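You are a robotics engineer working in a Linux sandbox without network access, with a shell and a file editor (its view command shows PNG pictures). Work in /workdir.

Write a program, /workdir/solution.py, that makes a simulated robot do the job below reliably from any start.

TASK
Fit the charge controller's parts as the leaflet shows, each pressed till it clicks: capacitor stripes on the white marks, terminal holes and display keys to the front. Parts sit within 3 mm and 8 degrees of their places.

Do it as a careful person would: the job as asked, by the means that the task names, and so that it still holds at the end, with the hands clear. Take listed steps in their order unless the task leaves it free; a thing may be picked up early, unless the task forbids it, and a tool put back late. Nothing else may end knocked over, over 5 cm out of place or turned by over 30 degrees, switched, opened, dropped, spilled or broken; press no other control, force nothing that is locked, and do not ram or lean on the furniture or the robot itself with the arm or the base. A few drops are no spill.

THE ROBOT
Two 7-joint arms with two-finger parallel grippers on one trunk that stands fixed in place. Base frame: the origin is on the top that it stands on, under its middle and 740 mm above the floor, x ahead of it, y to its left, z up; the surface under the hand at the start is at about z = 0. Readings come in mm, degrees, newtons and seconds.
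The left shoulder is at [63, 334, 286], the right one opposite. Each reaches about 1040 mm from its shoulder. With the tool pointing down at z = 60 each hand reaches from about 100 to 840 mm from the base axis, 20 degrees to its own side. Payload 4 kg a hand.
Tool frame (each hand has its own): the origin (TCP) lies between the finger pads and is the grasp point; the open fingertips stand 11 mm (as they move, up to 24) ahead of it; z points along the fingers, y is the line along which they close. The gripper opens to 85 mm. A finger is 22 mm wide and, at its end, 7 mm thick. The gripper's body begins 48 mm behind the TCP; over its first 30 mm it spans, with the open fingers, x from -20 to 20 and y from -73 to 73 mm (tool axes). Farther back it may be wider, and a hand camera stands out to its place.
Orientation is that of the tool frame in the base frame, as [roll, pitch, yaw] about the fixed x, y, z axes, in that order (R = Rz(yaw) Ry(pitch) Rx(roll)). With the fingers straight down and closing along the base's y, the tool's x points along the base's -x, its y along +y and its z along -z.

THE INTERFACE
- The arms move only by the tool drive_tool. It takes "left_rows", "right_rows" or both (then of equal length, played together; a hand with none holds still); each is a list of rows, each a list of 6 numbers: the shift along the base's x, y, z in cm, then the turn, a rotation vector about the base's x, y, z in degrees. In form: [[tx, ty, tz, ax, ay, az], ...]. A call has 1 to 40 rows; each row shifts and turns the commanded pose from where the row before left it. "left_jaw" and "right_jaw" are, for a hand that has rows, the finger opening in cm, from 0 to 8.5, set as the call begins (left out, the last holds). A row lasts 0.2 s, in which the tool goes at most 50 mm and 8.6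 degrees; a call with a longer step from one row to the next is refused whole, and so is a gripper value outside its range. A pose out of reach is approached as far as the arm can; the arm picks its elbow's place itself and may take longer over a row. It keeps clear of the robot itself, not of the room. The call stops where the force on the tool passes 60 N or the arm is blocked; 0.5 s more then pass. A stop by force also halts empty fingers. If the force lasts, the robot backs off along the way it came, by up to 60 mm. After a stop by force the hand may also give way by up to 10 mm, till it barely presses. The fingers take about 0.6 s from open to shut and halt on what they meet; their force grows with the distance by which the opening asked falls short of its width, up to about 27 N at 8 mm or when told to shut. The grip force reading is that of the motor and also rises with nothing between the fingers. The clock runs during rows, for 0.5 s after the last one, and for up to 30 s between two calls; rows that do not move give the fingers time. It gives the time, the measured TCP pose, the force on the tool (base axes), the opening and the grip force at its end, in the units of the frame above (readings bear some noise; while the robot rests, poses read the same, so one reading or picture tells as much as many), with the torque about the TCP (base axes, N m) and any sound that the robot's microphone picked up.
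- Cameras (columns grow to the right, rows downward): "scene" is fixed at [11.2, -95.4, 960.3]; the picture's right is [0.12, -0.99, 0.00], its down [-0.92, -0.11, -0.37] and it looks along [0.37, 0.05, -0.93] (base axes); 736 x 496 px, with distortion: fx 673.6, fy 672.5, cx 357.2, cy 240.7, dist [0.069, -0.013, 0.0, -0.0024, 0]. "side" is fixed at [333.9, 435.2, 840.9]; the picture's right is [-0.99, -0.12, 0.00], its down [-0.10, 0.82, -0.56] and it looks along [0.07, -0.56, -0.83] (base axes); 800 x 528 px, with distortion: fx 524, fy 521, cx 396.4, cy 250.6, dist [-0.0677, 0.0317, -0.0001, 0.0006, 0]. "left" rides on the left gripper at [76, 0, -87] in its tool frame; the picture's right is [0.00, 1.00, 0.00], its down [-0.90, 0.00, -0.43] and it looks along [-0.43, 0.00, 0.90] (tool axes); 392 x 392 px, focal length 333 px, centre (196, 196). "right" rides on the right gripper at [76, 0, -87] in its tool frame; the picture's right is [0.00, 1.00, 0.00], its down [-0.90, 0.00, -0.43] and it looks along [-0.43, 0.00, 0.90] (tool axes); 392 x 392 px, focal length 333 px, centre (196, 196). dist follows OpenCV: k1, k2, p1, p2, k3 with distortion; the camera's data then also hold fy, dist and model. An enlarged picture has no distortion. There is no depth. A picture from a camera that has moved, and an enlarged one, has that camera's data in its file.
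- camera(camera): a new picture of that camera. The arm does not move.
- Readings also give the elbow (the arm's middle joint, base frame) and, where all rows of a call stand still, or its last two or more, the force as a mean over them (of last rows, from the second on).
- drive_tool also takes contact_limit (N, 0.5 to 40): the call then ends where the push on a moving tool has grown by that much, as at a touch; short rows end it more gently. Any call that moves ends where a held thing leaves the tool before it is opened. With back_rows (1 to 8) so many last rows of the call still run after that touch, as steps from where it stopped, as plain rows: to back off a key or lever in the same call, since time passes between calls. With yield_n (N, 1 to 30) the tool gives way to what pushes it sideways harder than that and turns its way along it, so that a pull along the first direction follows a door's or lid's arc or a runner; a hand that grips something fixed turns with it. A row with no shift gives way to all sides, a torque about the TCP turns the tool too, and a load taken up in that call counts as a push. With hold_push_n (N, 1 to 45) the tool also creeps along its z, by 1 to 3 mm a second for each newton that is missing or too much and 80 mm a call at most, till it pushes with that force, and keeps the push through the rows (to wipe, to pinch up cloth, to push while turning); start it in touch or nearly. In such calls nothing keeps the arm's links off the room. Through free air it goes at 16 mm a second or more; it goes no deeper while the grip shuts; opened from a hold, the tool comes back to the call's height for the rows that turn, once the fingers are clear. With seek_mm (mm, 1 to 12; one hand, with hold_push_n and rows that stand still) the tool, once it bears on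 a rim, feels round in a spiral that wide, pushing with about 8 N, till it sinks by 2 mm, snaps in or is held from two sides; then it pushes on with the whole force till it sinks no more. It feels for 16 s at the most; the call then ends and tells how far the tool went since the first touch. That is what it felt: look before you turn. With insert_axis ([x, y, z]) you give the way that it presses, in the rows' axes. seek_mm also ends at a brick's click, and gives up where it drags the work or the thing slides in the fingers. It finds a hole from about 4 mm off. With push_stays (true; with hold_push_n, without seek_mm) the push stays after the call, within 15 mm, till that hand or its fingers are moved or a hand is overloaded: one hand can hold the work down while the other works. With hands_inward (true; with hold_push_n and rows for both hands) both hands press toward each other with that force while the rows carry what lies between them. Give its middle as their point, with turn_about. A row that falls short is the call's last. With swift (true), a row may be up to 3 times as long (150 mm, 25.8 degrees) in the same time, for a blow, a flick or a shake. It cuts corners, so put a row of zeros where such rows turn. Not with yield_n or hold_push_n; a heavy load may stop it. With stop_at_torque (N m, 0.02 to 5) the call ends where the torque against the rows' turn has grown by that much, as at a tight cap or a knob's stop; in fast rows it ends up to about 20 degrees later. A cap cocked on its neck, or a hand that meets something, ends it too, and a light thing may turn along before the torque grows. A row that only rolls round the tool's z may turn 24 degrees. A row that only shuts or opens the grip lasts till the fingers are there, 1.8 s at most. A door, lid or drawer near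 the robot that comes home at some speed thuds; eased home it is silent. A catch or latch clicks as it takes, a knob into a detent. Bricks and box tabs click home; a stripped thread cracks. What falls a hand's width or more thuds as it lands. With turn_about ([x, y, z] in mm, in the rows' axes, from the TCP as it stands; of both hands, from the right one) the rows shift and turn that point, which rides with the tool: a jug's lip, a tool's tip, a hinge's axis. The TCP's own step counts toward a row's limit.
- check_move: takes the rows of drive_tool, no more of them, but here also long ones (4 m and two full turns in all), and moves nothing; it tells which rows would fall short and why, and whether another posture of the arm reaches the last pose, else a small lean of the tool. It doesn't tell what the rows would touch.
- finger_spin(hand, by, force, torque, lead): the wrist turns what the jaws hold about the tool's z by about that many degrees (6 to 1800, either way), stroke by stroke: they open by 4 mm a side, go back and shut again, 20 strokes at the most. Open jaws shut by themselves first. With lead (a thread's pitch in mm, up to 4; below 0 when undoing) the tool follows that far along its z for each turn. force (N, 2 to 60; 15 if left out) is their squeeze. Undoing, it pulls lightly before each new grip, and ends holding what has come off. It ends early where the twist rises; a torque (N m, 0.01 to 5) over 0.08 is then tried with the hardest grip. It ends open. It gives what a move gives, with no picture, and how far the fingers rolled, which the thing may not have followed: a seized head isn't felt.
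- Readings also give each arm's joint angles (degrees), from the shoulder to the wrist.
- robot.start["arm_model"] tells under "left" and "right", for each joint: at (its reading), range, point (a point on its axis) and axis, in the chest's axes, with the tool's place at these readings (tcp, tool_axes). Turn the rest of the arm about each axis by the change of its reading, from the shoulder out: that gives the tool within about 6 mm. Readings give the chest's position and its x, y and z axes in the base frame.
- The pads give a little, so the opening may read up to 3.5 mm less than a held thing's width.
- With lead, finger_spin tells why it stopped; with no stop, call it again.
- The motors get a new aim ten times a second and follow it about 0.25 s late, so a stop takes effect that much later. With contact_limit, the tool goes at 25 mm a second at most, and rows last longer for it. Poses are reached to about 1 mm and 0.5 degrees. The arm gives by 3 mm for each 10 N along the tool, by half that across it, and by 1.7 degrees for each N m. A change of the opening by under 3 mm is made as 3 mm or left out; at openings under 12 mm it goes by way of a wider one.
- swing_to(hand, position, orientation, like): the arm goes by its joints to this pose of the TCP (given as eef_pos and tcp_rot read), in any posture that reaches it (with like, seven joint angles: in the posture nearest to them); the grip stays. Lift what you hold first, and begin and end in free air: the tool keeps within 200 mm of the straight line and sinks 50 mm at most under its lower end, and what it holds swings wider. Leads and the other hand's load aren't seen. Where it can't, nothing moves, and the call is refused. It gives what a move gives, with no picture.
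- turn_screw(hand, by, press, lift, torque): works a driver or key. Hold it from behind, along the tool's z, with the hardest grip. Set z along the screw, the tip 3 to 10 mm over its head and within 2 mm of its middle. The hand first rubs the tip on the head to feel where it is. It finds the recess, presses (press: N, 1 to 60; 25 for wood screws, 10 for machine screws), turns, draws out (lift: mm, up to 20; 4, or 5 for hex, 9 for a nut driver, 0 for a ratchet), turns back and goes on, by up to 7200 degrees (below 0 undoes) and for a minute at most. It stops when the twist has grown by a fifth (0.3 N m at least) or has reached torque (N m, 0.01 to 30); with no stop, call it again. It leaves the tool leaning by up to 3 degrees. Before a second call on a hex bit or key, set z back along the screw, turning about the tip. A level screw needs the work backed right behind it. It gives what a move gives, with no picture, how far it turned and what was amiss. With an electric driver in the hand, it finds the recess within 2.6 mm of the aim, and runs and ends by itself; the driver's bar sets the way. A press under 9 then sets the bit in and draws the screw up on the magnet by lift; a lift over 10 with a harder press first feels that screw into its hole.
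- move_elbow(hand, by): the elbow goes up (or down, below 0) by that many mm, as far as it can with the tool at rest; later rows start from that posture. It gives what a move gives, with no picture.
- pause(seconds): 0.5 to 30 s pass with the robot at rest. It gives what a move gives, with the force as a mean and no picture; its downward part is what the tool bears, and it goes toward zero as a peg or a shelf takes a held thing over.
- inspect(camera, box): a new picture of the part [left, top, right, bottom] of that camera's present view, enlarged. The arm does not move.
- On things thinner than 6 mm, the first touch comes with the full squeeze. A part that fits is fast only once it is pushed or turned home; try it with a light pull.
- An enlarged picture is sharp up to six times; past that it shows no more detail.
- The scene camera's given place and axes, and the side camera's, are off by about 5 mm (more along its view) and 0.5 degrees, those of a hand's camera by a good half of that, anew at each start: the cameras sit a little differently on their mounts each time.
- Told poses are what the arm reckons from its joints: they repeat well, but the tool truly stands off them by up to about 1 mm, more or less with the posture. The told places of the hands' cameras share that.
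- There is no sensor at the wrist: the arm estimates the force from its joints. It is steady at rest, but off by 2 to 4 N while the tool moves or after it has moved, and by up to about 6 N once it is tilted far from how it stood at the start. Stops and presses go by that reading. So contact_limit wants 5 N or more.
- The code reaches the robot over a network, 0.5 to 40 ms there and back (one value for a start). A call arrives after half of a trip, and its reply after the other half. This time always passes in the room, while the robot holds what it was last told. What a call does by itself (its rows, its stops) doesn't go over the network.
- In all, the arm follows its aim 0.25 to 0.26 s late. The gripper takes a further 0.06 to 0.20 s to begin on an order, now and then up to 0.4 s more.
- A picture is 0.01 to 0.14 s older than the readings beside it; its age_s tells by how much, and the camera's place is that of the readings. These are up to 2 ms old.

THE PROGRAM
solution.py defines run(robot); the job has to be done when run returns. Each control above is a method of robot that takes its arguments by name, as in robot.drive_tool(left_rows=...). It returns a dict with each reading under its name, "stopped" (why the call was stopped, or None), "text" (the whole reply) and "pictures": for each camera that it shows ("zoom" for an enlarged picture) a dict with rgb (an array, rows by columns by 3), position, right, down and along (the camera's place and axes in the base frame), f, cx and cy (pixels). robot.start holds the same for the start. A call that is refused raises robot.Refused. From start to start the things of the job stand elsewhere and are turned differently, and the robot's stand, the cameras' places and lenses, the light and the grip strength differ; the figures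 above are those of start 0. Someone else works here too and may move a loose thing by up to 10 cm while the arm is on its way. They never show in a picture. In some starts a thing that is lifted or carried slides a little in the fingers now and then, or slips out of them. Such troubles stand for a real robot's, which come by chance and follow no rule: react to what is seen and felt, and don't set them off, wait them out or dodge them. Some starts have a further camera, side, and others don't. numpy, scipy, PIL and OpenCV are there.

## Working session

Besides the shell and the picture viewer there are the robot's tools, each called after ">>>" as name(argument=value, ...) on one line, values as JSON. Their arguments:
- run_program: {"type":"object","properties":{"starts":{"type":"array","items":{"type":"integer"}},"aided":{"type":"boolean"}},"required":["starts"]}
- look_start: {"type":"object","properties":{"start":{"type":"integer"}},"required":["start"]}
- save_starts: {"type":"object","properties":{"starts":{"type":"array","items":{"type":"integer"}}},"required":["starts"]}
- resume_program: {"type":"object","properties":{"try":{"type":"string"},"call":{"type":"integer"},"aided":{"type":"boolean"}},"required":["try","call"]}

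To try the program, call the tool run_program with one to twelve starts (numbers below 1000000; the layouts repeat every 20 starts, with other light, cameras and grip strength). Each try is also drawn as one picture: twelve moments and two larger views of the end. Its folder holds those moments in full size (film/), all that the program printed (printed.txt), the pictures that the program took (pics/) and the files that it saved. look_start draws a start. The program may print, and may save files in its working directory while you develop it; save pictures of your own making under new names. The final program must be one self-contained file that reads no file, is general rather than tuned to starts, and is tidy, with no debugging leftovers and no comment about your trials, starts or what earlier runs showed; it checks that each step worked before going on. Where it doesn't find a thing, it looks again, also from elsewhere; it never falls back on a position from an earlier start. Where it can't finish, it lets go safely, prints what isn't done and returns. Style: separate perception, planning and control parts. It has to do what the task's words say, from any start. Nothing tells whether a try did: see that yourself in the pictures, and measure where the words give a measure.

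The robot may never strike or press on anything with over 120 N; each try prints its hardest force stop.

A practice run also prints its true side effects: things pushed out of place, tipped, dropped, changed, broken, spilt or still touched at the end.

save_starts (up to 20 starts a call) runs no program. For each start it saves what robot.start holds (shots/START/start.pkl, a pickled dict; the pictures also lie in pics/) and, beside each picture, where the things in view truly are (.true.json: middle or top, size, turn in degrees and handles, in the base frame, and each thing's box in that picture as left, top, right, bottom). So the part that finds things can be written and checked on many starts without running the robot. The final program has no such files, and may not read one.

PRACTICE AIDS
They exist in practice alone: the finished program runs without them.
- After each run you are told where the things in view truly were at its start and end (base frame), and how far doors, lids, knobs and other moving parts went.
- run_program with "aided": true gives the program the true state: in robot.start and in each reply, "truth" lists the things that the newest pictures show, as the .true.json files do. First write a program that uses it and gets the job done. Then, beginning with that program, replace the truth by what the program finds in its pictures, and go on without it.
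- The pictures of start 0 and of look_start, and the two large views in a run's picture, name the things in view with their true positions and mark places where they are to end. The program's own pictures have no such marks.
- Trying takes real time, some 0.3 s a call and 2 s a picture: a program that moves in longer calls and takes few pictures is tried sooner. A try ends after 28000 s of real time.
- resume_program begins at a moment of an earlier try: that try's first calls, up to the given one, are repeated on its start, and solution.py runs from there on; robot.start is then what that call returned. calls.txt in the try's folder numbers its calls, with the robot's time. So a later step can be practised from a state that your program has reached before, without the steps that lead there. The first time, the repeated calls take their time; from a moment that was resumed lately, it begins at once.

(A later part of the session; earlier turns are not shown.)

>>> run_program(starts=[106,121,122,123,124,125,127,128,129,130], aided=true)

```text
start 106: the program ran to its end; ended at 1952 s after 880 calls; force stops 0; side effects: none; picture: runs/029_start106/film.png
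truly, at the start (base frame, mm): red fuse middle [268.0, -286.0, 15.0], turned -86.0 degrees; yellow fuse middle [338.0, 191.0, 15.0], turned -99.0 degrees; buzzer middle [265.0, -236.0, 15.0], turned -86.0 degrees; display module middle [326.0, -333.0, 14.0], turned -86.0 degrees; green terminal block middle [331.0, 141.0, 15.0], turned 81.0 degrees; grey terminal block middle [393.0, 182.0, 15.0], turned -99.0 degrees; blue terminal block middle [346.0, 240.0, 15.0], turned -99.0 degrees; menu knob middle [271.0, -336.0, 20.0], turned -86.0 degrees; relay middle [400.0, 231.0, 21.0], turned -99.0 degrees; relay middle [385.0, 133.0, 21.0], turned 81.0 degrees; ring choke middle [319.0, -233.0, 24.0], turned -86.0 degrees; heat sink middle [378.0, -279.0, 25.0], turned -86.0 degrees; heat sink middle [381.0, -329.0, 25.0], turned -86.0 degrees; capacitor middle [455.0, 223.0, 25.0], turned -99.0 degrees; capacitor middle [447.0, 173.0, 25.0], turned 81.0 degrees; capacitor middle [374.0, -229.0, 25.0], turned -86.0 degrees
truly, at the end (base frame, mm): red fuse middle [295.0, -66.0, 43.0], turned 90.0 degrees; yellow fuse middle [295.0, -94.0, 43.0], turned -90.0 degrees; buzzer middle [295.0, -118.0, 33.0], turned -90.0 degrees; display module middle [337.0, -123.0, 40.0], turned -90.0 degrees; green terminal block middle [295.0, 20.0, 43.0], turned -90.0 degrees; grey terminal block middle [295.0, -6.0, 43.0], turned -90.0 degrees; blue terminal block middle [295.0, -33.0, 43.0], turned -90.0 degrees; menu knob middle [295.0, -142.0, 48.0], turned 90.0 degrees; relay middle [337.0, 12.0, 39.0], turned -90.0 degrees; relay middle [337.0, -30.0, 39.0], turned -90.0 degrees; ring choke middle [337.0, -72.0, 42.0], turned -90.0 degrees; heat sink middle [377.0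, -86.0, 43.0], turned -90.0 degrees; heat sink middle [377.0, -127.0, 43.0], turned -90.0 degrees; capacitor middle [377.0, 18.0, 43.0], turned -90.0 degrees; capacitor middle [377.0, -13.0, 43.0], turned -90.0 degrees; capacitor middle [377.0, -43.0, 43.0], turned -90.0 degrees
red fuse: it slipped out of the fingers
red fuse: it slipped out of the fingers
red fuse: it does not stand in its seat
inject green terminal block [332. 142. 107.]
green terminal block: it slipped out of the fingers
inject blue terminal block [346. 241.  43.]
blue terminal block: it slipped out of the fingers
inject menu knob [ 273. -334.   48.]
menu knob: it slipped out of the fingers
inject heat sink [ 378. -232.  125.]
heat sink: it slipped out of the fingers
inject heat sink [ 378. -148.  124.]
heat sink: it slipped out of the fingers
inject heat sink [234. -59. 125.]
heat sink: it slipped out of the fingers
inject capacitor [ 375. -229.   91.]
capacitor: it slipped out of the fingers
All parts are fitted.
clicked 16 rim 16 calls 877 refused 3

start 121: the program ran to its end; ended at 3190 s after 1410 calls; force stops 0; side effects: none; picture: runs/029_start121/film.png
truly, at the start (base frame, mm): red fuse middle [247.0, -294.0, 15.0], turned -116.0 degrees; yellow fuse middle [180.0, 197.0, 15.0], turned -88.0 degrees; buzzer middle [269.0, -250.0, 15.0], turned -116.0 degrees; display module middle [274.0, -364.0, 14.0], turned -116.0 degrees; green terminal block middle [182.0, 147.0, 15.0], turned 92.0 degrees; grey terminal block middle [235.0, 198.0, 15.0], turned -88.0 degrees; blue terminal block middle [179.0, 247.0, 15.0], turned -88.0 degrees; menu knob middle [225.0, -339.0, 20.0], turned -116.0 degrees; relay middle [234.0, 248.0, 21.0], turned -88.0 degrees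; relay middle [237.0, 148.0, 21.0], turned 92.0 degrees; ring choke middle [318.0, -274.0, 24.0], turned -116.0 degrees; heat sink middle [345.0, -343.0, 25.0], turned -116.0 degrees; heat sink middle [323.0, -388.0, 25.0], turned -116.0 degrees; capacitor middle [289.0, 250.0, 25.0], turned -88.0 degrees; capacitor middle [290.0, 200.0, 25.0], turned 92.0 degrees; capacitor middle [368.0, -299.0, 25.0], turned -116.0 degrees
truly, at the end (base frame, mm): red fuse middle [295.0, -65.0, 43.0], turned -90.0 degrees; yellow fuse middle [295.0, -94.0, 43.0], turned -90.0 degrees; buzzer middle [295.0, -118.0, 33.0], turned -96.0 degrees; display module middle [337.0, -123.0, 40.0], turned -90.0 degrees; green terminal block middle [295.0, 21.0, 43.0], turned -90.0 degrees; grey terminal block middle [295.0, -6.0, 43.0], turned -90.0 degrees; blue terminal block middle [295.0, -33.0, 45.0], turned -90.0 degrees; menu knob middle [224.0, -339.0, 20.0], turned -116.0 degrees; relay middle [234.0, 248.0, 21.0], turned -88.0 degrees; relay middle [237.0, 148.0, 21.0], turned 92.0 degrees; ring choke middle [318.0, -274.0, 24.0], turned -116.0 degrees; heat sink middle [345.0, -343.0, 25.0], turned -116.0 degrees; heat sink middle [323.0, -388.0, 25.0], turned -116.0 degrees; capacitor middle [289.0, 250.0, 25.0], turned -88.0 degrees; capacitor middle [290.0, 200.0, 25.0], turned 92.0 degrees; capacitor middle [367.0, -299.0, 25.0], turned -116.0 degrees
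 right upper arm leant on something, up to 52 N': '', 'head pan, tilt': [-12.1, 64.6]}
468 {'the right upper arm leant on something, up to 43 N': '', 'head pan, tilt': [-12.1, 64.6]}
469 {'the right upper arm leant on something, up to 43 N': '', 'head pan, tilt': [-12.1, 64.6]}
477 {'the right upper arm leant on something, up to 61 N': '', 'head pan, tilt': [-12.1, 64.6]}
480 {'the right upper arm leant on something, up to 39 N': '', 'head pan, tilt': [-12.1, 64.6]}
481 {'the right upper arm leant on something, up to 45 N': '', 'head pan, tilt': [-12.1, 64.6]}
482 {'the right upper arm leant on something, up to 7 N': '', 'head pan, tilt': [-12.1, 64.6]}
483 {'the right upper arm leant on something, up to 66 N': '', 'head pan, tilt': [-12.1, 64.6]}
484 {'the right upper arm leant on something, up to 39 N': '', 'head pan, tilt': [-12.1, 64.6]}
485 {'the right upper arm leant on something, up to 47 N': '', 'head pan, tilt': [-12.1, 64.6]}
inject green terminal block [188. 140. 125.]
green terminal block: it slipped out of the fingers
green terminal block: it does not go in
inject blue terminal block [296. -37. 125.]
blue terminal block: it slipped out of the fingers
blue terminal block: it does not stand in its seat
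blue terminal block: it does not stand in its seat
blue terminal block: it does not stand in its seat
blue terminal block: it does not stand in its seat
blue terminal block: it does not stand in its seat
blue terminal block: it does not stand in its seat
blue terminal block: it does not stand in its seat
blue terminal block: it does not stand in its seat
blue terminal block: it does not stand in its seat
blue terminal block: it does not stand in its seat
blue terminal block: it does not stand in its seat
blue terminal block: it does not stand in its seat
blue terminal block: it does not stand in its seat
blue terminal block: it does not stand in its seat
blue terminal block: it does not stand in its seat
blue terminal block: it does not stand in its seat
blue terminal block: it does not stand in its seat
blue terminal block: it does not stand in its seat
blue terminal block: it does not stand in its seat
blue terminal block: it does not stand in its seat
blue terminal block: it does not stand in its seat
blue terminal block: it does not stand in its seat
Stopped: it could not be fitted.
Not fitted: blue terminal block, menu knob, relay, relay, ring choke, heat sink, heat sink, capacitor, capacitor, capacitor.
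clicked 6 rim 83 calls 1410 refused 0

start 122: the program ran to its end; ended at 1426 s after 664 calls; force stops 0; side effects: none; picture: runs/029_start122/film.png
truly, at the start (base frame, mm): red fuse middle [348.0, -311.0, 15.0], turned -73.0 degrees; yellow fuse middle [337.0, 192.0, 15.0], turned -109.0 degrees; buzzer middle [334.0, -263.0, 15.0], turned -73.0 degrees; display module middle [415.0, -343.0, 14.0], turned -73.0 degrees; green terminal block middle [321.0, 145.0, 15.0], turned 71.0 degrees; grey terminal block middle [389.0, 174.0, 15.0], turned -109.0 degrees; blue terminal block middle [353.0, 239.0, 15.0], turned -109.0 degrees; menu knob middle [363.0, -359.0, 20.0], turned -73.0 degrees; relay middle [405.0, 222.0, 21.0], turned -109.0 degrees; relay middle [373.0, 127.0, 21.0], turned 71.0 degrees; ring choke middle [386.0, -247.0, 24.0], turned -73.0 degrees; heat sink middle [453.0, -279.0, 25.0], turned -73.0 degrees; heat sink middle [468.0, -327.0, 25.0], turned -73.0 degrees; capacitor middle [457.0, 204.0, 25.0], turned -109.0 degrees; capacitor middle [441.0, 157.0, 25.0], turned 71.0 degrees; capacitor middle [439.0, -231.0, 25.0], turned -73.0 degrees
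truly, at the end (base frame, mm): red fuse middle [295.0, -65.0, 43.0], turned -90.0 degrees; yellow fuse middle [295.0, -94.0, 43.0], turned 90.0 degrees; buzzer middle [295.0, -118.0, 33.0], turned 90.0 degrees; display module middle [337.0, -123.0, 40.0], turned -90.0 degrees; green terminal block middle [295.0, 21.0, 43.0], turned -90.0 degrees; grey terminal block middle [295.0, -6.0, 43.0], turned -90.0 degrees; blue terminal block middle [295.0, -33.0, 43.0], turned -90.0 degrees; menu knob middle [295.0, -142.0, 48.0], turned -82.0 degrees; relay middle [337.0, 13.0, 39.0], turned -90.0 degrees; relay middle [337.0, -29.0, 39.0], turned -90.0 degrees; ring choke middle [337.0, -71.0, 42.0], turned -90.0 degrees; heat sink middle [377.0, -85.0, 43.0], turned -90.0 degrees; heat sink middle [377.0, -127.0, 43.0], turned -90.0 degrees; capacitor middle [377.0, 19.0, 43.0], turned -90.0 degrees; capacitor middle [377.0, -12.0, 43.0], turned -90.0 degrees; capacitor middle [377.0, -43.0, 43.0], turned -91.0 degrees
inject yellow fuse [294. -96. 124.]
yellow fuse: it slipped out of the fingers
yellow fuse: it slipped out of the fingers
inject buzzer [ 332. -263.   82.]
buzzer: it slipped out of the fingers
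inject menu knob [ 332. -264.  125.]
menu knob: it slipped out of the fingers
inject relay [360.  74. 125.]
relay: it slipped out of the fingers
inject heat sink [ 468. -329.  113.]
heat sink: it slipped out of the fingers
All parts are fitted.
clicked 16 rim 15 calls 664 refused 0

start 123: the program ran to its end; ended at 1702 s after 488 calls; force stops 0; side effects: none; picture: runs/029_start123/film.png
truly, at the start (base frame, mm): red fuse middle [373.0, -288.0, 15.0], turned -88.0 degrees; yellow fuse middle [289.0, 224.0, 15.0], turned -99.0 degrees; buzzer middle [371.0, -239.0, 15.0], turned -88.0 degrees; display module middle [430.0, -336.0, 14.0], turned -88.0 degrees; green terminal block middle [282.0, 174.0, 15.0], turned 81.0 degrees; grey terminal block middle [343.0, 216.0, 15.0], turned -99.0 degrees; blue terminal block middle [297.0, 273.0, 15.0], turned -99.0 degrees; menu knob middle [375.0, -338.0, 20.0], turned -88.0 degrees; relay middle [351.0, 265.0, 21.0], turned -99.0 degrees; relay middle [336.0, 166.0, 21.0], turned 81.0 degrees; ring choke middle [426.0, -237.0, 24.0], turned -88.0 degrees; heat sink middle [483.0, -284.0, 25.0], turned -88.0 degrees; heat sink middle [485.0, -334.0, 25.0], turned -88.0 degrees; capacitor middle [405.0, 257.0, 25.0], turned -99.0 degrees; capacitor middle [398.0, 207.0, 25.0], turned 81.0 degrees; capacitor middle [481.0, -234.0, 25.0], turned -88.0 degrees
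truly, at the end (base frame, mm): red fuse middle [315.0, -140.0, 33.0], turned -109.0 degrees; yellow fuse middle [289.0, 224.0, 15.0], turned -99.0 degrees; buzzer middle [371.0, -239.0, 15.0], turned -88.0 degrees; display module middle [430.0, -336.0, 14.0], turned -88.0 degrees; green terminal block middle [282.0, 174.0, 15.0], turned 81.0 degrees; grey terminal block middle [343.0, 216.0, 15.0], turned -99.0 degrees; blue terminal block middle [297.0, 273.0, 15.0], turned -99.0 degrees; menu knob middle [375.0, -338.0, 20.0], turned -88.0 degrees; relay middle [351.0, 265.0, 21.0], turned -99.0 degrees; relay middle [336.0, 166.0, 21.0], turned 81.0 degrees; ring choke middle [426.0, -237.0, 24.0], turned -88.0 degrees; heat sink middle [483.0, -284.0, 25.0], turned -88.0 degrees; heat sink middle [485.0, -334.0, 25.0], turned -88.0 degrees; capacitor middle [405.0, 257.0, 25.0], turned -99.0 degrees; capacitor middle [398.0, 207.0, 25.0], turned 81.0 degrees; capacitor middle [481.0, -234.0, 25.0], turned -88.0 degrees
inject red fuse [ 327. -155.  124.]
red fuse: it slipped out of the fingers
red fuse: there is no way to take it up
red fuse: there is no way to take it up
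red fuse: there is no way to take it up
red fuse: there is no way to take it up
red fuse: there is no way to take it up
red fuse: there is no way to take it up
red fuse: there is no way to take it up
red fuse: there is no way to take it up
red fuse: there is no way to take it up
red fuse: there is no way to take it up
red fuse: there is no way to take it up
red fuse: there is no way to take it up
red fuse: there is no way to take it up
red fuse: there is no way to take it up
red fuse: there is no way to take it up
red fuse: there is no way to take it up
red fuse: there is no way to take it up
red fuse: there is no way to take it up
red fuse: there is no way to take it up
red fuse: there is no way to take it up
red fuse: there is no way to take it up
red fuse: there is no way to take it up
Stopped: it could not be fitted.
Not fitted: red fuse, yellow fuse, buzzer, display module, green terminal block, grey terminal block, blue terminal block, menu knob, relay, relay, ring choke, heat sink, heat sink, capacitor, capacitor, capacitor.
clicked 0 rim 0 calls 488 refused 0

start 124: the program ran to its end; ended at 2336 s after 1000 calls; force stops 0; side effects: none; picture: runs/029_start124/film.png
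truly, at the start (base frame, mm): red fuse middle [278.0, -289.0, 15.0], turned -121.0 degrees; yellow fuse middle [336.0, 197.0, 15.0], turned -75.0 degrees; buzzer middle [303.0, -246.0, 15.0], turned -121.0 degrees; display module middle [299.0, -360.0, 14.0], turned -121.0 degrees; green terminal block middle [349.0, 149.0, 15.0], turned 105.0 degrees; grey terminal block middle [389.0, 211.0, 15.0], turned -75.0 degrees; blue terminal block middle [323.0, 245.0, 15.0], turned -75.0 degrees; menu knob middle [252.0, -332.0, 20.0], turned -121.0 degrees; relay middle [377.0, 259.0, 21.0], turned -75.0 degrees; relay middle [402.0, 163.0, 21.0], turned 105.0 degrees; ring choke middle [351.0, -274.0, 24.0], turned -121.0 degrees; heat sink middle [372.0, -345.0, 25.0], turned -121.0 degrees; heat sink middle [347.0, -388.0, 25.0], turned -121.0 degrees; capacitor middle [430.0, 273.0, 25.0], turned -75.0 degrees; capacitor middle [442.0, 225.0, 25.0], turned 105.0 degrees; capacitor middle [398.0, -302.0, 25.0], turned -121.0 degrees
truly, at the end (base frame, mm): red fuse middle [295.0, -65.0, 43.0], turned -90.0 degrees; yellow fuse middle [295.0, -94.0, 43.0], turned 90.0 degrees; buzzer middle [295.0, -118.0, 33.0], turned -90.0 degrees; display module middle [337.0, -123.0, 40.0], turned -90.0 degrees; green terminal block middle [295.0, 21.0, 43.0], turned -90.0 degrees; grey terminal block middle [295.0, -6.0, 43.0], turned -90.0 degrees; blue terminal block middle [295.0, -33.0, 43.0], turned -90.0 degrees; menu knob middle [295.0, -142.0, 48.0], turned -90.0 degrees; relay middle [337.0, 13.0, 39.0], turned -90.0 degrees; relay middle [337.0, -29.0, 39.0], turned -90.0 degrees; ring choke middle [337.0, -71.0, 42.0], turned -90.0 degrees; heat sink middle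 [377.0, -85.0, 43.0], turned -90.0 degrees; heat sink middle [377.0, -127.0, 43.0], turned -90.0 degrees; capacitor middle [377.0, 19.0, 43.0], turned -90.0 degrees; capacitor middle [377.0, -12.0, 43.0], turned -91.0 degrees; capacitor middle [377.0, -43.0, 43.0], turned -90.0 degrees
red fuse: it slipped out of the fingers
inject red fuse [ 258. -281.  125.]
red fuse: it slipped out of the fingers
inject yellow fuse [296. -93. 125.]
yellow fuse: it slipped out of the fingers
inject display module [ 301. -360.   86.]
display module: it slipped out of the fingers
inject grey terminal block [390. 212.  45.]
grey terminal block: it slipped out of the fingers
inject relay [337. -29. 125.]
relay: it slipped out of the fingers
inject relay [352.  77. 125.]
relay: it slipped out of the fingers
inject capacitor [ 398. -301.  125.]
capacitor: it slipped out of the fingers
capacitor: it slipped out of the fingers
capacitor: it is not between the fingers
All parts are fitted.
clicked 16 rim 13 calls 999 refused 1

start 125: the program ran to its end; ended at 1590 s after 738 calls; force stops 0; side effects: none; picture: runs/029_start125/film.png
truly, at the start (base frame, mm): red fuse middle [241.0, -295.0, 15.0], turned -89.0 degrees; yellow fuse middle [261.0, 199.0, 15.0], turned -91.0 degrees; buzzer middle [240.0, -245.0, 15.0], turned -89.0 degrees; display module middle [296.0, -344.0, 14.0], turned -89.0 degrees; green terminal block middle [260.0, 149.0, 15.0], turned 89.0 degrees; grey terminal block middle [316.0, 198.0, 15.0], turned -91.0 degrees; blue terminal block middle [262.0, 249.0, 15.0], turned -91.0 degrees; menu knob middle [241.0, -345.0, 20.0], turned -89.0 degrees; relay middle [317.0, 248.0, 21.0], turned -91.0 degrees; relay middle [315.0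, 148.0, 21.0], turned 89.0 degrees; ring choke middle [295.0, -244.0, 24.0], turned -89.0 degrees; heat sink middle [351.0, -293.0, 25.0], turned -89.0 degrees; heat sink middle [351.0, -343.0, 25.0], turned -89.0 degrees; capacitor middle [372.0, 247.0, 25.0], turned -91.0 degrees; capacitor middle [371.0, 197.0, 25.0], turned 89.0 degrees; capacitor middle [350.0, -243.0, 25.0], turned -89.0 degrees
truly, at the end (base frame, mm): red fuse middle [295.0, -65.0, 43.0], turned -90.0 degrees; yellow fuse middle [295.0, -94.0, 43.0], turned -90.0 degrees; buzzer middle [295.0, -118.0, 33.0], turned -90.0 degrees; display module middle [337.0, -123.0, 40.0], turned -90.0 degrees; green terminal block middle [295.0, 21.0, 43.0], turned -90.0 degrees; grey terminal block middle [295.0, -6.0, 43.0], turned -90.0 degrees; blue terminal block middle [295.0, -33.0, 43.0], turned -90.0 degrees; menu knob middle [295.0, -142.0, 48.0], turned 89.0 degrees; relay middle [337.0, 13.0, 39.0], turned -90.0 degrees; relay middle [337.0, -29.0, 39.0], turned -90.0 degrees; ring choke middle [337.0, -71.0, 42.0], turned -90.0 degrees; heat sink middle [377.0, -85.0, 43.0], turned 90.0 degrees; heat sink middle [377.0, -127.0, 43.0], turned -90.0 degrees; capacitor middle [377.0, 19.0, 43.0], turned -90.0 degrees; capacitor middle [377.0, -12.0, 43.0], turned -90.0 degrees; capacitor middle [377.0, -43.0, 43.0], turned -90.0 degrees
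inject red fuse [ 251. -241.  125.]
red fuse: it slipped out of the fingers
inject green terminal block [293.  21. 125.]
green terminal block: it slipped out of the fingers
inject blue terminal block [277. 105. 124.]
blue terminal block: it slipped out of the fingers
inject menu knob [ 243. -348.   71.]
menu knob: it slipped out of the fingers
heat sink: it is not between the fingers
All parts are fitted.
clicked 16 rim 16 calls 738 refused 0

start 127: the program ran to its end; ended at 2387 s after 917 calls; force stops 0; side effects: none; picture: runs/029_start127/film.png
truly, at the start (base frame, mm): red fuse middle [282.0, -303.0, 15.0], turned -124.0 degrees; yellow fuse middle [332.0, 160.0, 15.0], turned -51.0 degrees; buzzer middle [309.0, -261.0, 15.0], turned -124.0 degrees; display module middle [300.0, -375.0, 14.0], turned -124.0 degrees; green terminal block middle [363.0, 121.0, 15.0], turned 129.0 degrees; grey terminal block middle [375.0, 194.0, 15.0], turned -51.0 degrees; blue terminal block middle [301.0, 199.0, 15.0], turned -51.0 degrees; menu knob middle [254.0, -345.0, 20.0], turned -124.0 degrees; relay middle [344.0, 233.0, 21.0], turned -51.0 degrees; relay middle [406.0, 155.0, 21.0], turned 129.0 degrees; ring choke middle [355.0, -292.0, 24.0], turned -124.0 degrees; heat sink middle [373.0, -364.0, 25.0], turned -124.0 degrees; heat sink middle [345.0, -406.0, 25.0], turned -124.0 degrees; capacitor middle [387.0, 267.0, 25.0], turned -51.0 degrees; capacitor middle [418.0, 228.0, 25.0], turned 129.0 degrees; capacitor middle [401.0, -322.0, 25.0], turned -124.0 degrees
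truly, at the end (base frame, mm): red fuse middle [295.0, -65.0, 43.0], turned 90.0 degrees; yellow fuse middle [295.0, -94.0, 43.0], turned -90.0 degrees; buzzer middle [221.0, -292.0, 7.0], turned 5.0 degrees; display module middle [300.0, -375.0, 14.0], turned -124.0 degrees; green terminal block middle [363.0, 121.0, 15.0], turned 129.0 degrees; grey terminal block middle [375.0, 194.0, 15.0], turned -51.0 degrees; blue terminal block middle [301.0, 199.0, 15.0], turned -51.0 degrees; menu knob middle [254.0, -345.0, 20.0], turned -124.0 degrees; relay middle [344.0, 233.0, 21.0], turned -51.0 degrees; relay middle [406.0, 155.0, 21.0], turned 129.0 degrees; ring choke middle [355.0, -292.0, 24.0], turned -124.0 degrees; heat sink middle [373.0, -364.0, 25.0], turned -124.0 degrees; heat sink middle [345.0, -406.0, 25.0], turned -124.0 degrees; capacitor middle [387.0, 267.0, 25.0], turned -51.0 degrees; capacitor middle [418.0, 228.0, 25.0], turned 129.0 degrees; capacitor middle [401.0, -322.0, 25.0], turned -124.0 degrees
inject red fuse [ 285. -299.   70.]
red fuse: it slipped out of the fingers
inject buzzer [ 306. -221.  125.]
buzzer: it slipped out of the fingers
buzzer: the fingers did not get hold of it
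buzzer: it slipped out of the fingers
buzzer: it slipped out of the fingers
inject buzzer [193. -65. 125.]
buzzer: it slipped out of the fingers
Stopped: it could not be fitted.
Not fitted: buzzer, display module, green terminal block, grey terminal block, blue terminal block, menu knob, relay, relay, ring choke, heat sink, heat sink, capacitor, capacitor, capacitor.
clicked 2 rim 6 calls 916 refused 1

start 128: the program ran to its end; ended at 688 s after 397 calls; force stops 0; side effects: none; picture: runs/029_start128/film.png
truly, at the start (base frame, mm): red fuse middle [260.0, -310.0, 15.0], turned -104.0 degrees; yellow fuse middle [312.0, 169.0, 15.0], turned -84.0 degrees; buzzer middle [272.0, -262.0, 15.0], turned -104.0 degrees; display module middle [301.0, -372.0, 14.0], turned -104.0 degrees; green terminal block middle [317.0, 119.0, 15.0], turned 96.0 degrees; grey terminal block middle [367.0, 174.0, 15.0], turned -84.0 degrees; blue terminal block middle [308.0, 219.0, 15.0], turned -84.0 degrees; menu knob middle [248.0, -359.0, 20.0], turned -104.0 degrees; relay middle [362.0, 224.0, 21.0], turned -84.0 degrees; relay middle [372.0, 125.0, 21.0], turned 96.0 degrees; ring choke middle [325.0, -275.0, 24.0], turned -104.0 degrees; heat sink middle [367.0, -336.0, 25.0], turned -104.0 degrees; heat sink middle [355.0, -385.0, 25.0], turned -104.0 degrees; capacitor middle [417.0, 230.0, 25.0], turned -84.0 degrees; capacitor middle [422.0, 180.0, 25.0], turned 96.0 degrees; capacitor middle [378.0, -288.0, 25.0], turned -104.0 degrees
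truly, at the end (base frame, mm): red fuse middle [295.0, -65.0, 43.0], turned -90.0 degrees; yellow fuse middle [295.0, -94.0, 43.0], turned -90.0 degrees; buzzer middle [295.0, -118.0, 33.0], turned -90.0 degrees; display module middle [337.0, -123.0, 40.0], turned -90.0 degrees; green terminal block middle [295.0, 20.0, 43.0], turned -90.0 degrees; grey terminal block middle [295.0, -7.0, 43.0], turned -90.0 degrees; blue terminal block middle [295.0, -34.0, 43.0], turned -90.0 degrees; menu knob middle [295.0, -142.0, 48.0], turned -91.0 degrees; relay middle [337.0, 12.0, 39.0], turned -90.0 degrees; relay middle [337.0, -30.0, 39.0], turned -90.0 degrees; ring choke middle [337.0, -72.0, 42.0], turned -90.0 degrees; heat sink middle [377.0, -85.0, 43.0], turned -90.0 degrees; heat sink middle [377.0, -127.0, 43.0], turned -90.0 degrees; capacitor middle [377.0, 19.0, 43.0], turned -90.0 degrees; capacitor middle [377.0, -13.0, 43.0], turned -90.0 degrees; capacitor middle [377.0, -43.0, 43.0], turned -90.0 degrees
All parts are fitted.
clicked 16 rim 11 calls 397 refused 0

start 129: the program ran to its end; ended at 1479 s after 706 calls; force stops 0; side effects: none; picture: runs/029_start129/film.png
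truly, at the start (base frame, mm): red fuse middle [276.0, -321.0, 15.0], turned -75.0 degrees; yellow fuse middle [328.0, 203.0, 15.0], turned -85.0 degrees; buzzer middle [263.0, -273.0, 15.0], turned -75.0 degrees; display module middle [341.0, -356.0, 14.0], turned -75.0 degrees; green terminal block middle [332.0, 153.0, 15.0], turned 95.0 degrees; grey terminal block middle [383.0, 208.0, 15.0], turned -85.0 degrees; blue terminal block middle [324.0, 253.0, 15.0], turned -85.0 degrees; menu knob middle [288.0, -370.0, 20.0], turned -75.0 degrees; relay middle [378.0, 258.0, 21.0], turned -85.0 degrees; relay middle [387.0, 158.0, 21.0], turned 95.0 degrees; ring choke middle [316.0, -259.0, 24.0], turned -75.0 degrees; heat sink middle [382.0, -294.0, 25.0], turned -75.0 degrees; heat sink middle [395.0, -342.0, 25.0], turned -75.0 degrees; capacitor middle [433.0, 262.0, 25.0], turned -85.0 degrees; capacitor middle [438.0, 212.0, 25.0], turned 95.0 degrees; capacitor middle [370.0, -245.0, 25.0], turned -75.0 degrees
truly, at the end (base frame, mm): red fuse middle [295.0, -65.0, 43.0], turned -90.0 degrees; yellow fuse middle [295.0, -94.0, 43.0], turned -90.0 degrees; buzzer middle [295.0, -118.0, 33.0], turned -91.0 degrees; display module middle [337.0, -123.0, 40.0], turned -90.0 degrees; green terminal block middle [295.0, 21.0, 43.0], turned -90.0 degrees; grey terminal block middle [295.0, -6.0, 43.0], turned -90.0 degrees; blue terminal block middle [295.0, -33.0, 43.0], turned -90.0 degrees; menu knob middle [295.0, -142.0, 48.0], turned -89.0 degrees; relay middle [337.0, 13.0, 39.0], turned -90.0 degrees; relay middle [337.0, -29.0, 39.0], turned -90.0 degrees; ring choke middle [337.0, -71.0, 42.0], turned -90.0 degrees; heat sink middle [377.0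, -85.0, 43.0], turned -90.0 degrees; heat sink middle [377.0, -127.0, 43.0], turned -90.0 degrees; capacitor middle [377.0, 19.0, 43.0], turned -90.0 degrees; capacitor middle [377.0, -12.0, 43.0], turned -90.0 degrees; capacitor middle [377.0, -43.0, 43.0], turned -90.0 degrees
inject red fuse [ 284. -213.  124.]
red fuse: it slipped out of the fingers
inject display module [ 339. -357.   46.]
display module: it slipped out of the fingers
inject display module [ 336. -254.  124.]
display module: it slipped out of the fingers
inject heat sink [ 394. -344.  127.]
heat sink: it slipped out of the fingers
All parts are fitted.
clicked 16 rim 11 calls 705 refused 1

start 130: the program ran to its end; ended at 1733 s after 873 calls; force stops 0; side effects: none; picture: runs/029_start130/film.png
truly, at the start (base frame, mm): red fuse middle [308.0, -316.0, 15.0], turned -101.0 degrees; yellow fuse middle [178.0, 126.0, 15.0], turned -53.0 degrees; buzzer middle [317.0, -267.0, 15.0], turned -101.0 degrees; display module middle [353.0, -376.0, 14.0], turned -101.0 degrees; green terminal block middle [209.0, 87.0, 15.0], turned 127.0 degrees; grey terminal block middle [222.0, 160.0, 15.0], turned -53.0 degrees; blue terminal block middle [148.0, 166.0, 15.0], turned -53.0 degrees; menu knob middle [299.0, -365.0, 20.0], turned -101.0 degrees; relay middle [192.0, 199.0, 21.0], turned -53.0 degrees; relay middle [252.0, 120.0, 21.0], turned 127.0 degrees; ring choke middle [371.0, -277.0, 24.0], turned -101.0 degrees; heat sink middle [416.0, -337.0, 25.0], turned -101.0 degrees; heat sink middle [407.0, -386.0, 25.0], turned -101.0 degrees; capacitor middle [235.0, 233.0, 25.0], turned -53.0 degrees; capacitor middle [266.0, 193.0, 25.0], turned 127.0 degrees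; capacitor middle [426.0, -288.0, 25.0], turned -101.0 degrees
truly, at the end (base frame, mm): red fuse middle [295.0, -65.0, 43.0], turned -90.0 degrees; yellow fuse middle [295.0, -94.0, 43.0], turned -90.0 degrees; buzzer middle [295.0, -118.0, 33.0], turned -84.0 degrees; display module middle [337.0, -123.0, 40.0], turned -91.0 degrees; green terminal block middle [295.0, 21.0, 43.0], turned -90.0 degrees; grey terminal block middle [295.0, -7.0, 43.0], turned -90.0 degrees; blue terminal block middle [295.0, -34.0, 43.0], turned -90.0 degrees; menu knob middle [295.0, -142.0, 48.0], turned 88.0 degrees; relay middle [337.0, 12.0, 39.0], turned -90.0 degrees; relay middle [337.0, -30.0, 39.0], turned -90.0 degrees; ring choke middle [337.0, -72.0, 42.0], turned -90.0 degrees; heat sink middle [377.0, -85.0, 43.0], turned -90.0 degrees; heat sink middle [377.0, -128.0, 43.0], turned -90.0 degrees; capacitor middle [377.0, 18.0, 43.0], turned -90.0 degrees; capacitor middle [377.0, -12.0, 43.0], turned -90.0 degrees; capacitor middle [377.0, -43.0, 43.0], turned -90.0 degrees
inject buzzer [ 300. -145.  125.]
buzzer: it slipped out of the fingers
buzzer: the arm finds no way there
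inject blue terminal block [151. 163.  46.]
blue terminal block: it slipped out of the fingers
inject menu knob [ 300. -364.   45.]
menu knob: it slipped out of the fingers
inject relay [194. 198.  52.]
relay: it slipped out of the fingers
inject heat sink [ 407. -280.  126.]
heat sink: it slipped out of the fingers
All parts are fitted.
clicked 16 rim 49 calls 872 refused 1
```

```bash
cd /workdir; cp keep_028.py solution.py; R=runs/029_start121; grep -n "leant" $R/log.txt | wc -l; grep -n "leant" $R/log.txt | head -3 | cut -c1-330; n=$(grep -n "leant" $R/log.txt | head -1 | cut -d: -f1); sed -n "$((n-12)),$((n-1))p" $R/log.txt | cut -c1-250; echo; grep "^seated\|^loose" $R/log.txt | tail -8
```

```text
25
667:   #433 848.7 r [269.3, -251.7, 54.8] [-179.8, 20.9, -77.8] F[1.1, -0.1, 0.3] op 13.7/33.7 E-484.0 {'contact_limit': 6} stopped in row 1 (right hand): the arm was blocked (upper arm on something outside); the commanded pose is now {'the right upper arm leant on something, up to 42 N': '', 'head pan, tilt': [-12.1, 64.6]}
669:   #434 850.0 r [268.5, -252.2, 45.2] [-179.9, 21.0, -77.9] F[0.5, 0.5, 2.8] op 13.7/33.6 E-484.0 {'hold_push_n': 10}  {'the right upper arm leant on something, up to 7 N': '', 'head pan, tilt': [-12.1, 64.6]}
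671:   #435 854.2 r [268.6, -251.2, 45.2] [-179.7, 21.0, -77.6] F[0.8, 0.2, 8.7] op 13.7/33.3 E-483.1 {'hold_push_n': 11}  {'the right upper arm leant on something, up to 7 N': '', 'head pan, tilt': [-12.1, 64.6]}
rim 10 4.06
   #427 840.6 r [270.7, -249.4, 44.8] [179.7, 21.1, 25.6] F[-0.9, -0.1, 11.7] op 13.7/34.0 E-255.1 {'hold_push_n': 11}  {'head pan, tilt': [-12.1, 64.6]}
rim 11 3.86
   #428 841.7 r [270.7, -249.6, 51.5] [179.8, 21.0, 25.6] F[0.2, -0.5, -0.1] op 13.7/33.7 E-257.9   {'head pan, tilt': [-12.1, 64.6]}
   #429 845.3 r [267.7, -253.6, 54.5] [179.9, 21.2, -77.7] F[0.3, 0.8, 1.4] op 13.7/33.5 E-412.1   {'head pan, tilt': [-12.1, 64.6]}
   #430 camera right aim-cam [-0.03 -0.08  0.21  0.02  0.09 -0.02] bias [ 0.89  0.34 -0.26]
close right tray [-2.15 -0.98 -0.46  0.    0.    0.01] 0.97
CUR
   #431 inspect right aim-cam [-0.   -0.02 -0.    0.01 -0.    0.  ] bias [ 0.88  0.31 -0.22]
hand [-0.  -0.   0.1 -0.  -0.  -0. ] 0.87
feeler -60 (0, 0)
   #432 846.2 r [269.0, -253.0, 54.1] [179.8, 21.1, -78.7] F[1.4, 1.1, 0.9] op 13.7/34.0 E-436.1   {'head pan, tilt': [-12.1, 64.6]}

loose [295.58 -31.41  48.58] 2.41 -89.32 0.68 0.99 0.80 0.67 0.40
seated [ 0.   -0.36  0.23  0.04 -0.   -0.  ] 0.34
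loose [295.57 -32.02  48.28] 6.28 -89.39 0.67 1.01 0.80 0.66 0.41
seated [ 0.05 -0.16  0.16  0.03  0.01 -0.  ] 0.36
loose [295.69 -31.36  48.83] 0.75 -90.20 0.75 0.99 0.80 0.66 0.41
seated [ 0.01 -0.46  0.28  0.04  0.   -0.  ] 0.32
loose [295.58 -31.42  48.84] 2.68 -88.39 0.63 0.99 0.78 0.65 0.41
seated [ 0.05 -0.23  0.2   0.04  0.    0.  ] 0.35
```

```bash
cd /workdir; R=runs/029_start121; grep -n "^=====\|^feeler\|^plan\|^TROUBLE\|^touch\|^push\|INJECT" $R/log.txt | sed -n '1,400p' | awk -F: '$1>330 && $1<900' | cut -c1-70 | grep -v touch | tr '\n' ';' | cut -c1-1800; echo; echo; grep -n "^close" $R/log.txt | awk -F: '$1>500 && $1<900' | cut -c1-60 | head -22; grep -o "E-[0-9.]*" $R/log.txt | sed 's/E-//' | sort -n | tail -1; for r in runs/029_*; do echo -n "$(grep -c leant $r/log.txt):$(grep -o "E-[0-9.]*" $r/log.txt | sed 's/E-//' | sort -n | tail -1) "; done
```

```text
339:feeler 0 (0, 0);354:feeler 0 (1.1, 0);369:feeler 0 (-1.1, 0);384:feeler 0 (0, 0.7);399:feeler 0 (0, -0.7);414:feeler 0 (2.2, 0);429:feeler 0 (-2.2, 0);437:TROUBLE the arm finds no way there;480:plan right tray right 15.00 21.24 14.00 26.00 [ 267.8  -250.39   1;500:feeler 0 (0, 0);515:feeler -10 (0, 0);530:feeler 10 (0, 0);545:feeler -20 (0, 0);560:feeler 20 (0, 0);575:feeler -30 (0, 0);590:feeler 30 (0, 0);605:feeler -40 (0, 0);620:feeler 40 (0, 0);635:feeler -50 (0, 0);650:feeler 50 (0, 0);665:feeler -60 (0, 0);680:feeler 60 (0, 0);695:feeler -70 (0, 0);710:feeler 70 (0, 0);725:feeler -80 (0, 0);740:feeler 80 (0, 0);755:feeler -90 (0, 0);770:feeler 90 (0, 0);785:feeler 0 (0, 0);790:push 8 -0.60 False;793:plan board right 5.00 5.00 13.97 25.88 [ 295.76 -116.2    30.01];814:feeler 0 (0, 0);825:push 15 0.98 False;827:push 19 0.98 False;829:push 23 -0.12 True;832:===== display module;833:plan board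 right 10.00 10.00 40.00 56.00 [ 337.48 -123.41   37.9 ];853:feeler 0 (0, 0);862:push 15 -0.07 True;865:===== green terminal block;868:plan board left 10.00 10.02 13.01 25.00 [294.76  19.79  40.19];881:INJECT green terminal block [188.02 140.37 125.04];885:TROUBLE it slipped out of the fingers;


511:close right tray [-0.14 -0.06 -0.26  0.    0.   -0.01] 1
526:close right tray [ 0.12  0.02 -0.05  0.    0.    0.01] 0
541:close right tray [-0.39 -0.64 -0.41  0.    0.   -0.02] 0
556:close right tray [ 0.31  0.5   0.46  0.   -0.    0.02] 0
571:close right tray [-0.6  -1.03 -0.41  0.    0.   -0.01] 0
586:close right tray [ 0.97  1.69  0.54  0.   -0.   -0.  ] 0
601:close right tray [-1.29 -1.47 -0.59  0.    0.    0.  ] 0
616:close right tray [ 1.34  1.29  0.5  -0.   -0.    0.  ] 0
631:close right tray [-1.21 -1.03 -0.58  0.    0.    0.01] 0
646:close right tray [ 1.59  0.96  0.36 -0.   -0.    0.  ] 0
661:close right tray [-2.15 -0.98 -0.46  0.    0.    0.01] 0
676:close right tray [ 1.65  1.61  0.52 -0.   -0.    0.02] 0
691:close right tray [-1.96 -1.46 -0.29  0.    0.    0.01] 0
706:close right tray [ 0.36 -0.42 -0.29  0.    0.   -0.  ] 0
721:close right tray [-0.16  0.14 -0.14  0.    0.    0.01] 0
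736:close right tray [ 1.2   1.69  1.03 -0.   -0.   -0.03] 0
751:close right tray [-0.84 -1.39 -0.65  0.    0.    0.01] 0
766:close right tray [ 1.02  1.44  0.65 -0.    0.    0.03] 0
781:close right tray [-0.5  -0.73 -0.11  0.    0.   -0.01] 0
810:close board [ 2.51 -0.54 -0.12  0.   -0.02  0.22] 0.97
849:close board [ 0.29 -0.09  0.35 -0.    0.    0.07] 0.94
484.2
0:428.0 25:484.2 0:391.0 0:409.0 0:393.9 0:410.1 0:453.1 0:376.9 0:438.0 0:394.0 
```

```bash
cd /workdir; R=runs/029_start121; n=$(grep -n "INJECT blue" $R/log.txt | cut -d: -f1); sed -n "$n,\$p" $R/log.txt | grep -v "^   #" | head -24 | cut -c1-130; grep -n -B3 "^seated" $R/log.txt | grep inspect | head -2 | cut -c1-40;  grep -B12 "^loose" $R/log.txt | grep inspect | tail -4 | cut -c1-40
```

```text
INJECT blue terminal block [295.77 -36.53 125.21]
TROUBLE it slipped out of the fingers
fixture right tray [ 0.12 -0.1   0.   -0.   -0.    0.03] 0.87
fixture board [-0.51  0.23 -0.21 -0.01 -0.   -0.  ] 0.84
fixture left tray [ 0.19 -0.22  0.   -0.   -0.   -0.06] 0.87
loose [295.42 -31.31  48.78] 1.37 -89.40 0.73 0.99 0.79 0.66 0.40
seated [ 0.01 -0.16  0.11  0.02  0.   -0.  ] 0.32
TROUBLE it does not stand in its seat
fixture right tray [-0.09  0.03  0.   -0.    0.   -0.02] 0.84
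fixture board [ 0.09 -0.01  0.02 -0.    0.   -0.02] 0.84
fixture left tray [ 0.06  0.28 -0.    0.   -0.    0.02] 0.86
loose [295.69 -31.41  48.99] 2.11 -89.77 0.78 0.99 0.79 0.65 0.41
seated [ 0.05 -0.16  0.12  0.02  0.01  0.  ] 0.33
TROUBLE it does not stand in its seat
fixture right tray [-0.2   0.21 -0.    0.    0.    0.03] 0.86
fixture board [-0.15  0.28 -0.02  0.   -0.    0.01] 0.84
fixture left tray [-0.13 -0.17 -0.02  0.   -0.    0.02] 0.87
loose [295.64 -31.33  48.91] 2.70 -89.41 0.66 0.99 0.79 0.65 0.39
seated [ 0.02 -0.55  0.33  0.05  0.   -0.  ] 0.26
TROUBLE it does not stand in its seat
fixture right tray [ 0.24 -0.18 -0.   -0.    0.   -0.03] 0.86
fixture board [ 0.02 -0.32  0.01  0.    0.   -0.  ] 0.83
fixture left tray [-0.07  0.14  0.02 -0.    0.   -0.04] 0.83
loose [295.41 -31.61  48.53] 3.75 -88.77 0.73 0.91 0.79 0.65 0.42
1334-   #882 inspect right aim-cam [-0.1
1365-   #907 inspect right aim-cam [-0.3
   #1394 inspect left aim-cam [-0.14  0.
   #1397 inspect left aim-cam [ 0.63 -0.
   #1399 inspect left aim-cam [ 0.66  0.
   #1401 inspect left aim-cam [ 0.35  0.
```

```bash
cd /workdir; R=runs/029_start121; sed -n '431,440p' $R/log.txt | cut -c1-200 | sed "s/{'head.*//"; echo; grep -n "^touch\|^rim 11" $R/log.txt | awk -F: '$1>500 && $1<792' | cut -d: -f2 | sed 's/touch//' | paste -sd' ' | sed 's/  */ /g' | cut -c1-900; echo; R=runs/029_start127; n=$(grep -n "===== buzzer" $R/log.txt | cut -d: -f1); sed -n "$n,\$p" $R/log.txt | grep "^plan\|^loose\|^TROUBLE\|^laid\|INJECT\|^feeler" | sed 's/  */ /g; s/\.\([0-9]\)[0-9]/.\1/g' | cut -c1-75
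```

```text
   #291 576.5 r [294.3, -109.6, 58.0] [-179.7, 0.8, 90.7] F[1.1, -1.2, 0.7] op 13.7/33.9 E-204.8 {'contact_limit': 6} stopped in row 4 (right hand): the force on the tool changed by as much as was ask
touch [-1.52 -0.36  4.74 -0.24  0.02  0.02]
   #292 577.9 r [294.3, -109.4, 58.0] [-179.7, 0.9, 90.7] F[-0.5, -1.9, 11.0] op 13.7/33.7 E-204.0 {'hold_push_n': 10}  
rim 10 4.75
   #293 582.0 r [294.4, -109.3, 57.9] [-179.7, 0.9, 90.7] F[-0.5, -2.2, 11.2] op 13.7/33.6 E-204.0 {'hold_push_n': 11}  
rim 11 4.65
TROUBLE the arm finds no way there
   #294 583.6 r [294.4, -109.0, 121.7] [-179.8, 0.9, 90.6] F[0.2, -0.2, -0.8] op 13.7/34.2 E-247.8   
   #295 586.7 r [190.3, -53.5, 125.3] [180.0, 0.7, 61.0] F[2.6, -0.2, 0.2] op 13.7/34.1 E-222.9 SWING to [190.4 -53.5 125.2] like [ 65.  18.   0. 126.  -0.  37.  -4.] got [ 62.  17.  -3. 126.   2.  37
   #296 590.9 r [191.0, -53.8, 42.6] [180.0, 0.7, 61.0] F[1.8, 0.3, 0.6] op 13.7/33.6 E-145.1 {'contact_limit': 15}  

 [ 0.31 -0.04 3.95 0.06 -0.01 -0.11] rim 11 3.85 [-0.51 -0.3 4.2 0.07 0.08 -9.96] rim 11 4.10 [-0.26 -0.13 3.99 0.08 -0.09 9.96] rim 11 3.89 [ 0.05 -0.14 4.58 0.01 0.37 -19.95] rim 11 4.48 [-0.12 0.36 4.04 0. -0.2 20.02] rim 11 3.94 [ -0.37 0.09 4.52 0.12 0.25 -29.89] rim 11 4.43 [ 0.99 0.03 3.81 -0.17 -0.27 29.94] rim 11 3.81 [ -0.28 -0.06 4.42 0.21 0.12 -39.72] rim 11 4.33 [ 0.22 -0.48 3.8 0.13 -0.17 40.03] rim 11 3.69 [ 0.15 0.33 4.69 -0.18 -0.05 -49.64] rim 11 4.60 [-0.2 -0.35 4.06 -0.12 0.13 49.77] rim 11 3.86 [ 0.36 -1.12 14.49 -0.23 -0.13 -53.78] rim 11 4.89 [ 0.26 -0.33 3.9 -0.23 0.06 59.65] rim 11 3.80 [ -0.15 -0.39 16.19 -0.91 -0.35 -54.38] rim 11 16.29 [-0.18 -0.5 4.62 0.11 0.3 69.75] rim 11 4.51 [ 1.34 3.35 11.23 -0.24 -0.12 -53.11] rim 11 4.64 [ 0.6 -0.29 3.8 -0.1 0.02 79.92] rim 11 3.70 [ 2.67 3.54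 12.52 -0.32 -0.3 -52.07] rim 11 4.43 [ 0.86 -0.76 3.78 0.27 0.11 89.71] rim 

plan board right 0.0 0.0 13.9 26.0 [ 295.7 -116.6 29.8]
INJECT buzzer [ 306.1 -221.1 125.0]
TROUBLE it slipped out of the fingers
loose [ 278.7 -203.8 4.9] 178.6 84.6 0.8 1.0 0.5 0.5 0.1
plan None right 50.0 10.0 13.9 26.0 [ 488.9 -360.3 11.1]
laid 0.2
loose [ 488.1 -360.3 6.5 ] 90.8 8.7 0.7 1.0 0.6 0.6 0.1
plan None right 25.0 25.1 13.9 25.9 [ 187.5 -261.5 6.8]
laid -0.3
loose [ 187.7 -256.4 6.9] 92.0 174.2 0.8 0.9 0.6 0.6 0.1
plan None right 30.0 25.5 10.0 30.0 [ 187.4 -294.9 6.8]
TROUBLE the fingers did not get hold of it
loose [ 187.1 -255.7 6.1] 91.7 170.6 0.8 1.0 0.6 0.6 0.1
plan None right 30.0 28.4 14.0 25.8 [ 187.3 -294.9 6.8]
laid 0.3
loose [ 188.3 -289.8 6.7] 90.1 170.5 0.7 1.0 0.6 0.6 0.1
plan right tray right 65.0 25.1 13.9 25.9 [ 309.7 -261.4 12. ]
TROUBLE it slipped out of the fingers
loose [ 168.4 -180.0 6.3] 91.2 -1.5 0.8 1.0 0.8 0.6 0.1
plan None left 20.0 25.7 10.0 30.0 [186.8 278.7 6.8]
TROUBLE it slipped out of the fingers
loose [221.2 225.3 8.5] 36.9 -18.7 0.8 1.0 0.6 0.5 0.1
plan None left 25.0 28.8 14.0 25.9 [189.7 -59.7 3.8]
INJECT buzzer [192.5 -64.8 124.7]
TROUBLE it slipped out of the fingers
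loose [198.0 -55.9 7.8 ] 90.4 102.2 0.7 1.0 0.6 0.6 0.1
plan None right 30.0 29.9 13.9 25.9 [ 187.2 -294.8 6.8]
laid -0.4
loose [ 186.4 -288.7 7.2] 90.6 -4.2 0.8 1.0 0.6 0.5 0.1
plan None right 30.0 31.3 10.0 30.1 [ 187.6 -261.6 6.8]
laid -0.3
loose [ 188.4 -256.8 6.4 ] 91.0 178.7 0.7 1.0 0.6 0.6 0.1
plan None right 30.0 30.3 10.0 30.1 [ 186.2 -327.6 6.8]
laid -0.7
loose [ 188.6 -322.9 6.4 ] 90.1 -20.4 0.6 1.0 0.6 0.5 0.1
plan None right 30.0 30.6 10.0 30.0 [ 186.2 -327.6 6.8]
laid -0.4
loose [ 190.7 -324.7 6.2] 90.2 154.2 0.7 1.0 0.6 0.5 0.1
plan None right 30.0 30.0 10.0 30.0 [ 187.1 -294.4 6.8]
laid -0.9
loose [ 188.8 -289.0 6.4] 91.0 -9.5 0.7 1.0 0.6 0.5 0.1
plan None right 30.0 28.9 13.9 25.7 [ 187.2 -261.3 6.8]
laid -0.4
loose [ 188.1 -256.3 6.6] 92.4 173.2 0.6 0.9 0.7 0.6 0.1
plan None right 30.0 27.7 14.0 25.8 [ 187.4 -261.6 6.8]
laid -0.4
loose [ 188.0 -256.7 6.0] 91.4 172.1 0.8 1.0 0.7 0.6 0.1
plan None right 30.0 28.2 10.0 30.1 [ 187.3 -294.8 6.8]
laid -1.0
loose [ 188.7 -289.6 6.7] 91.8 172.7 0.7 0.9 0.6 0.5 0.1
plan None right 25.0 25.0 10.0 30.2 [ 221.9 -294.7 6.8]
laid -0.4
loose [ 221.8 -289.4 6.6] 91.2 5.5 0.8 0.9 0.7 0.6 0.1
plan None right 30.0 29.6 10.0 30.1 [ 187.4 -294.6 6.8]
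laid -0.9
loose [ 189.7 -289.0 7.0] 92.1 174.4 0.6 0.9 0.6 0.5 0.1
plan None right 30.0 27.8 14.0 25.8 [ 187.3 -261.5 6.8]
laid -0.6
loose [ 187.9 -257.3 6.3 ] 91.8 -3.9 0.8 1.0 0.7 0.6 0.1
plan None right 25.0 29.4 10.0 30.2 [ 186.1 -327.6 6.8]
laid -0.6
loose [ 187.6 -322.9 5.9] 91.2 -22.5 0.8 1.0 0.6 0.6 0.1
plan None right 30.0 32.5 10.0 30.1 [ 187.4 -294.5 6.8]
laid -0.9
loose [ 188.3 -289.5 6.5] 91.7 -6.4 0.7 1.0 0.6 0.5 0.1
plan None right 30.0 28.3 13.9 25.8 [ 187.3 -262.0 6.8]
laid -0.6
loose [ 188.3 -257.2 6.3] 91.2 171.5 0.8 0.9 0.7 0.6 0.1
plan None right 45.0 43.8 13.9 25.8 [ 221.9 -295.1 6.8]
laid -0.3
```

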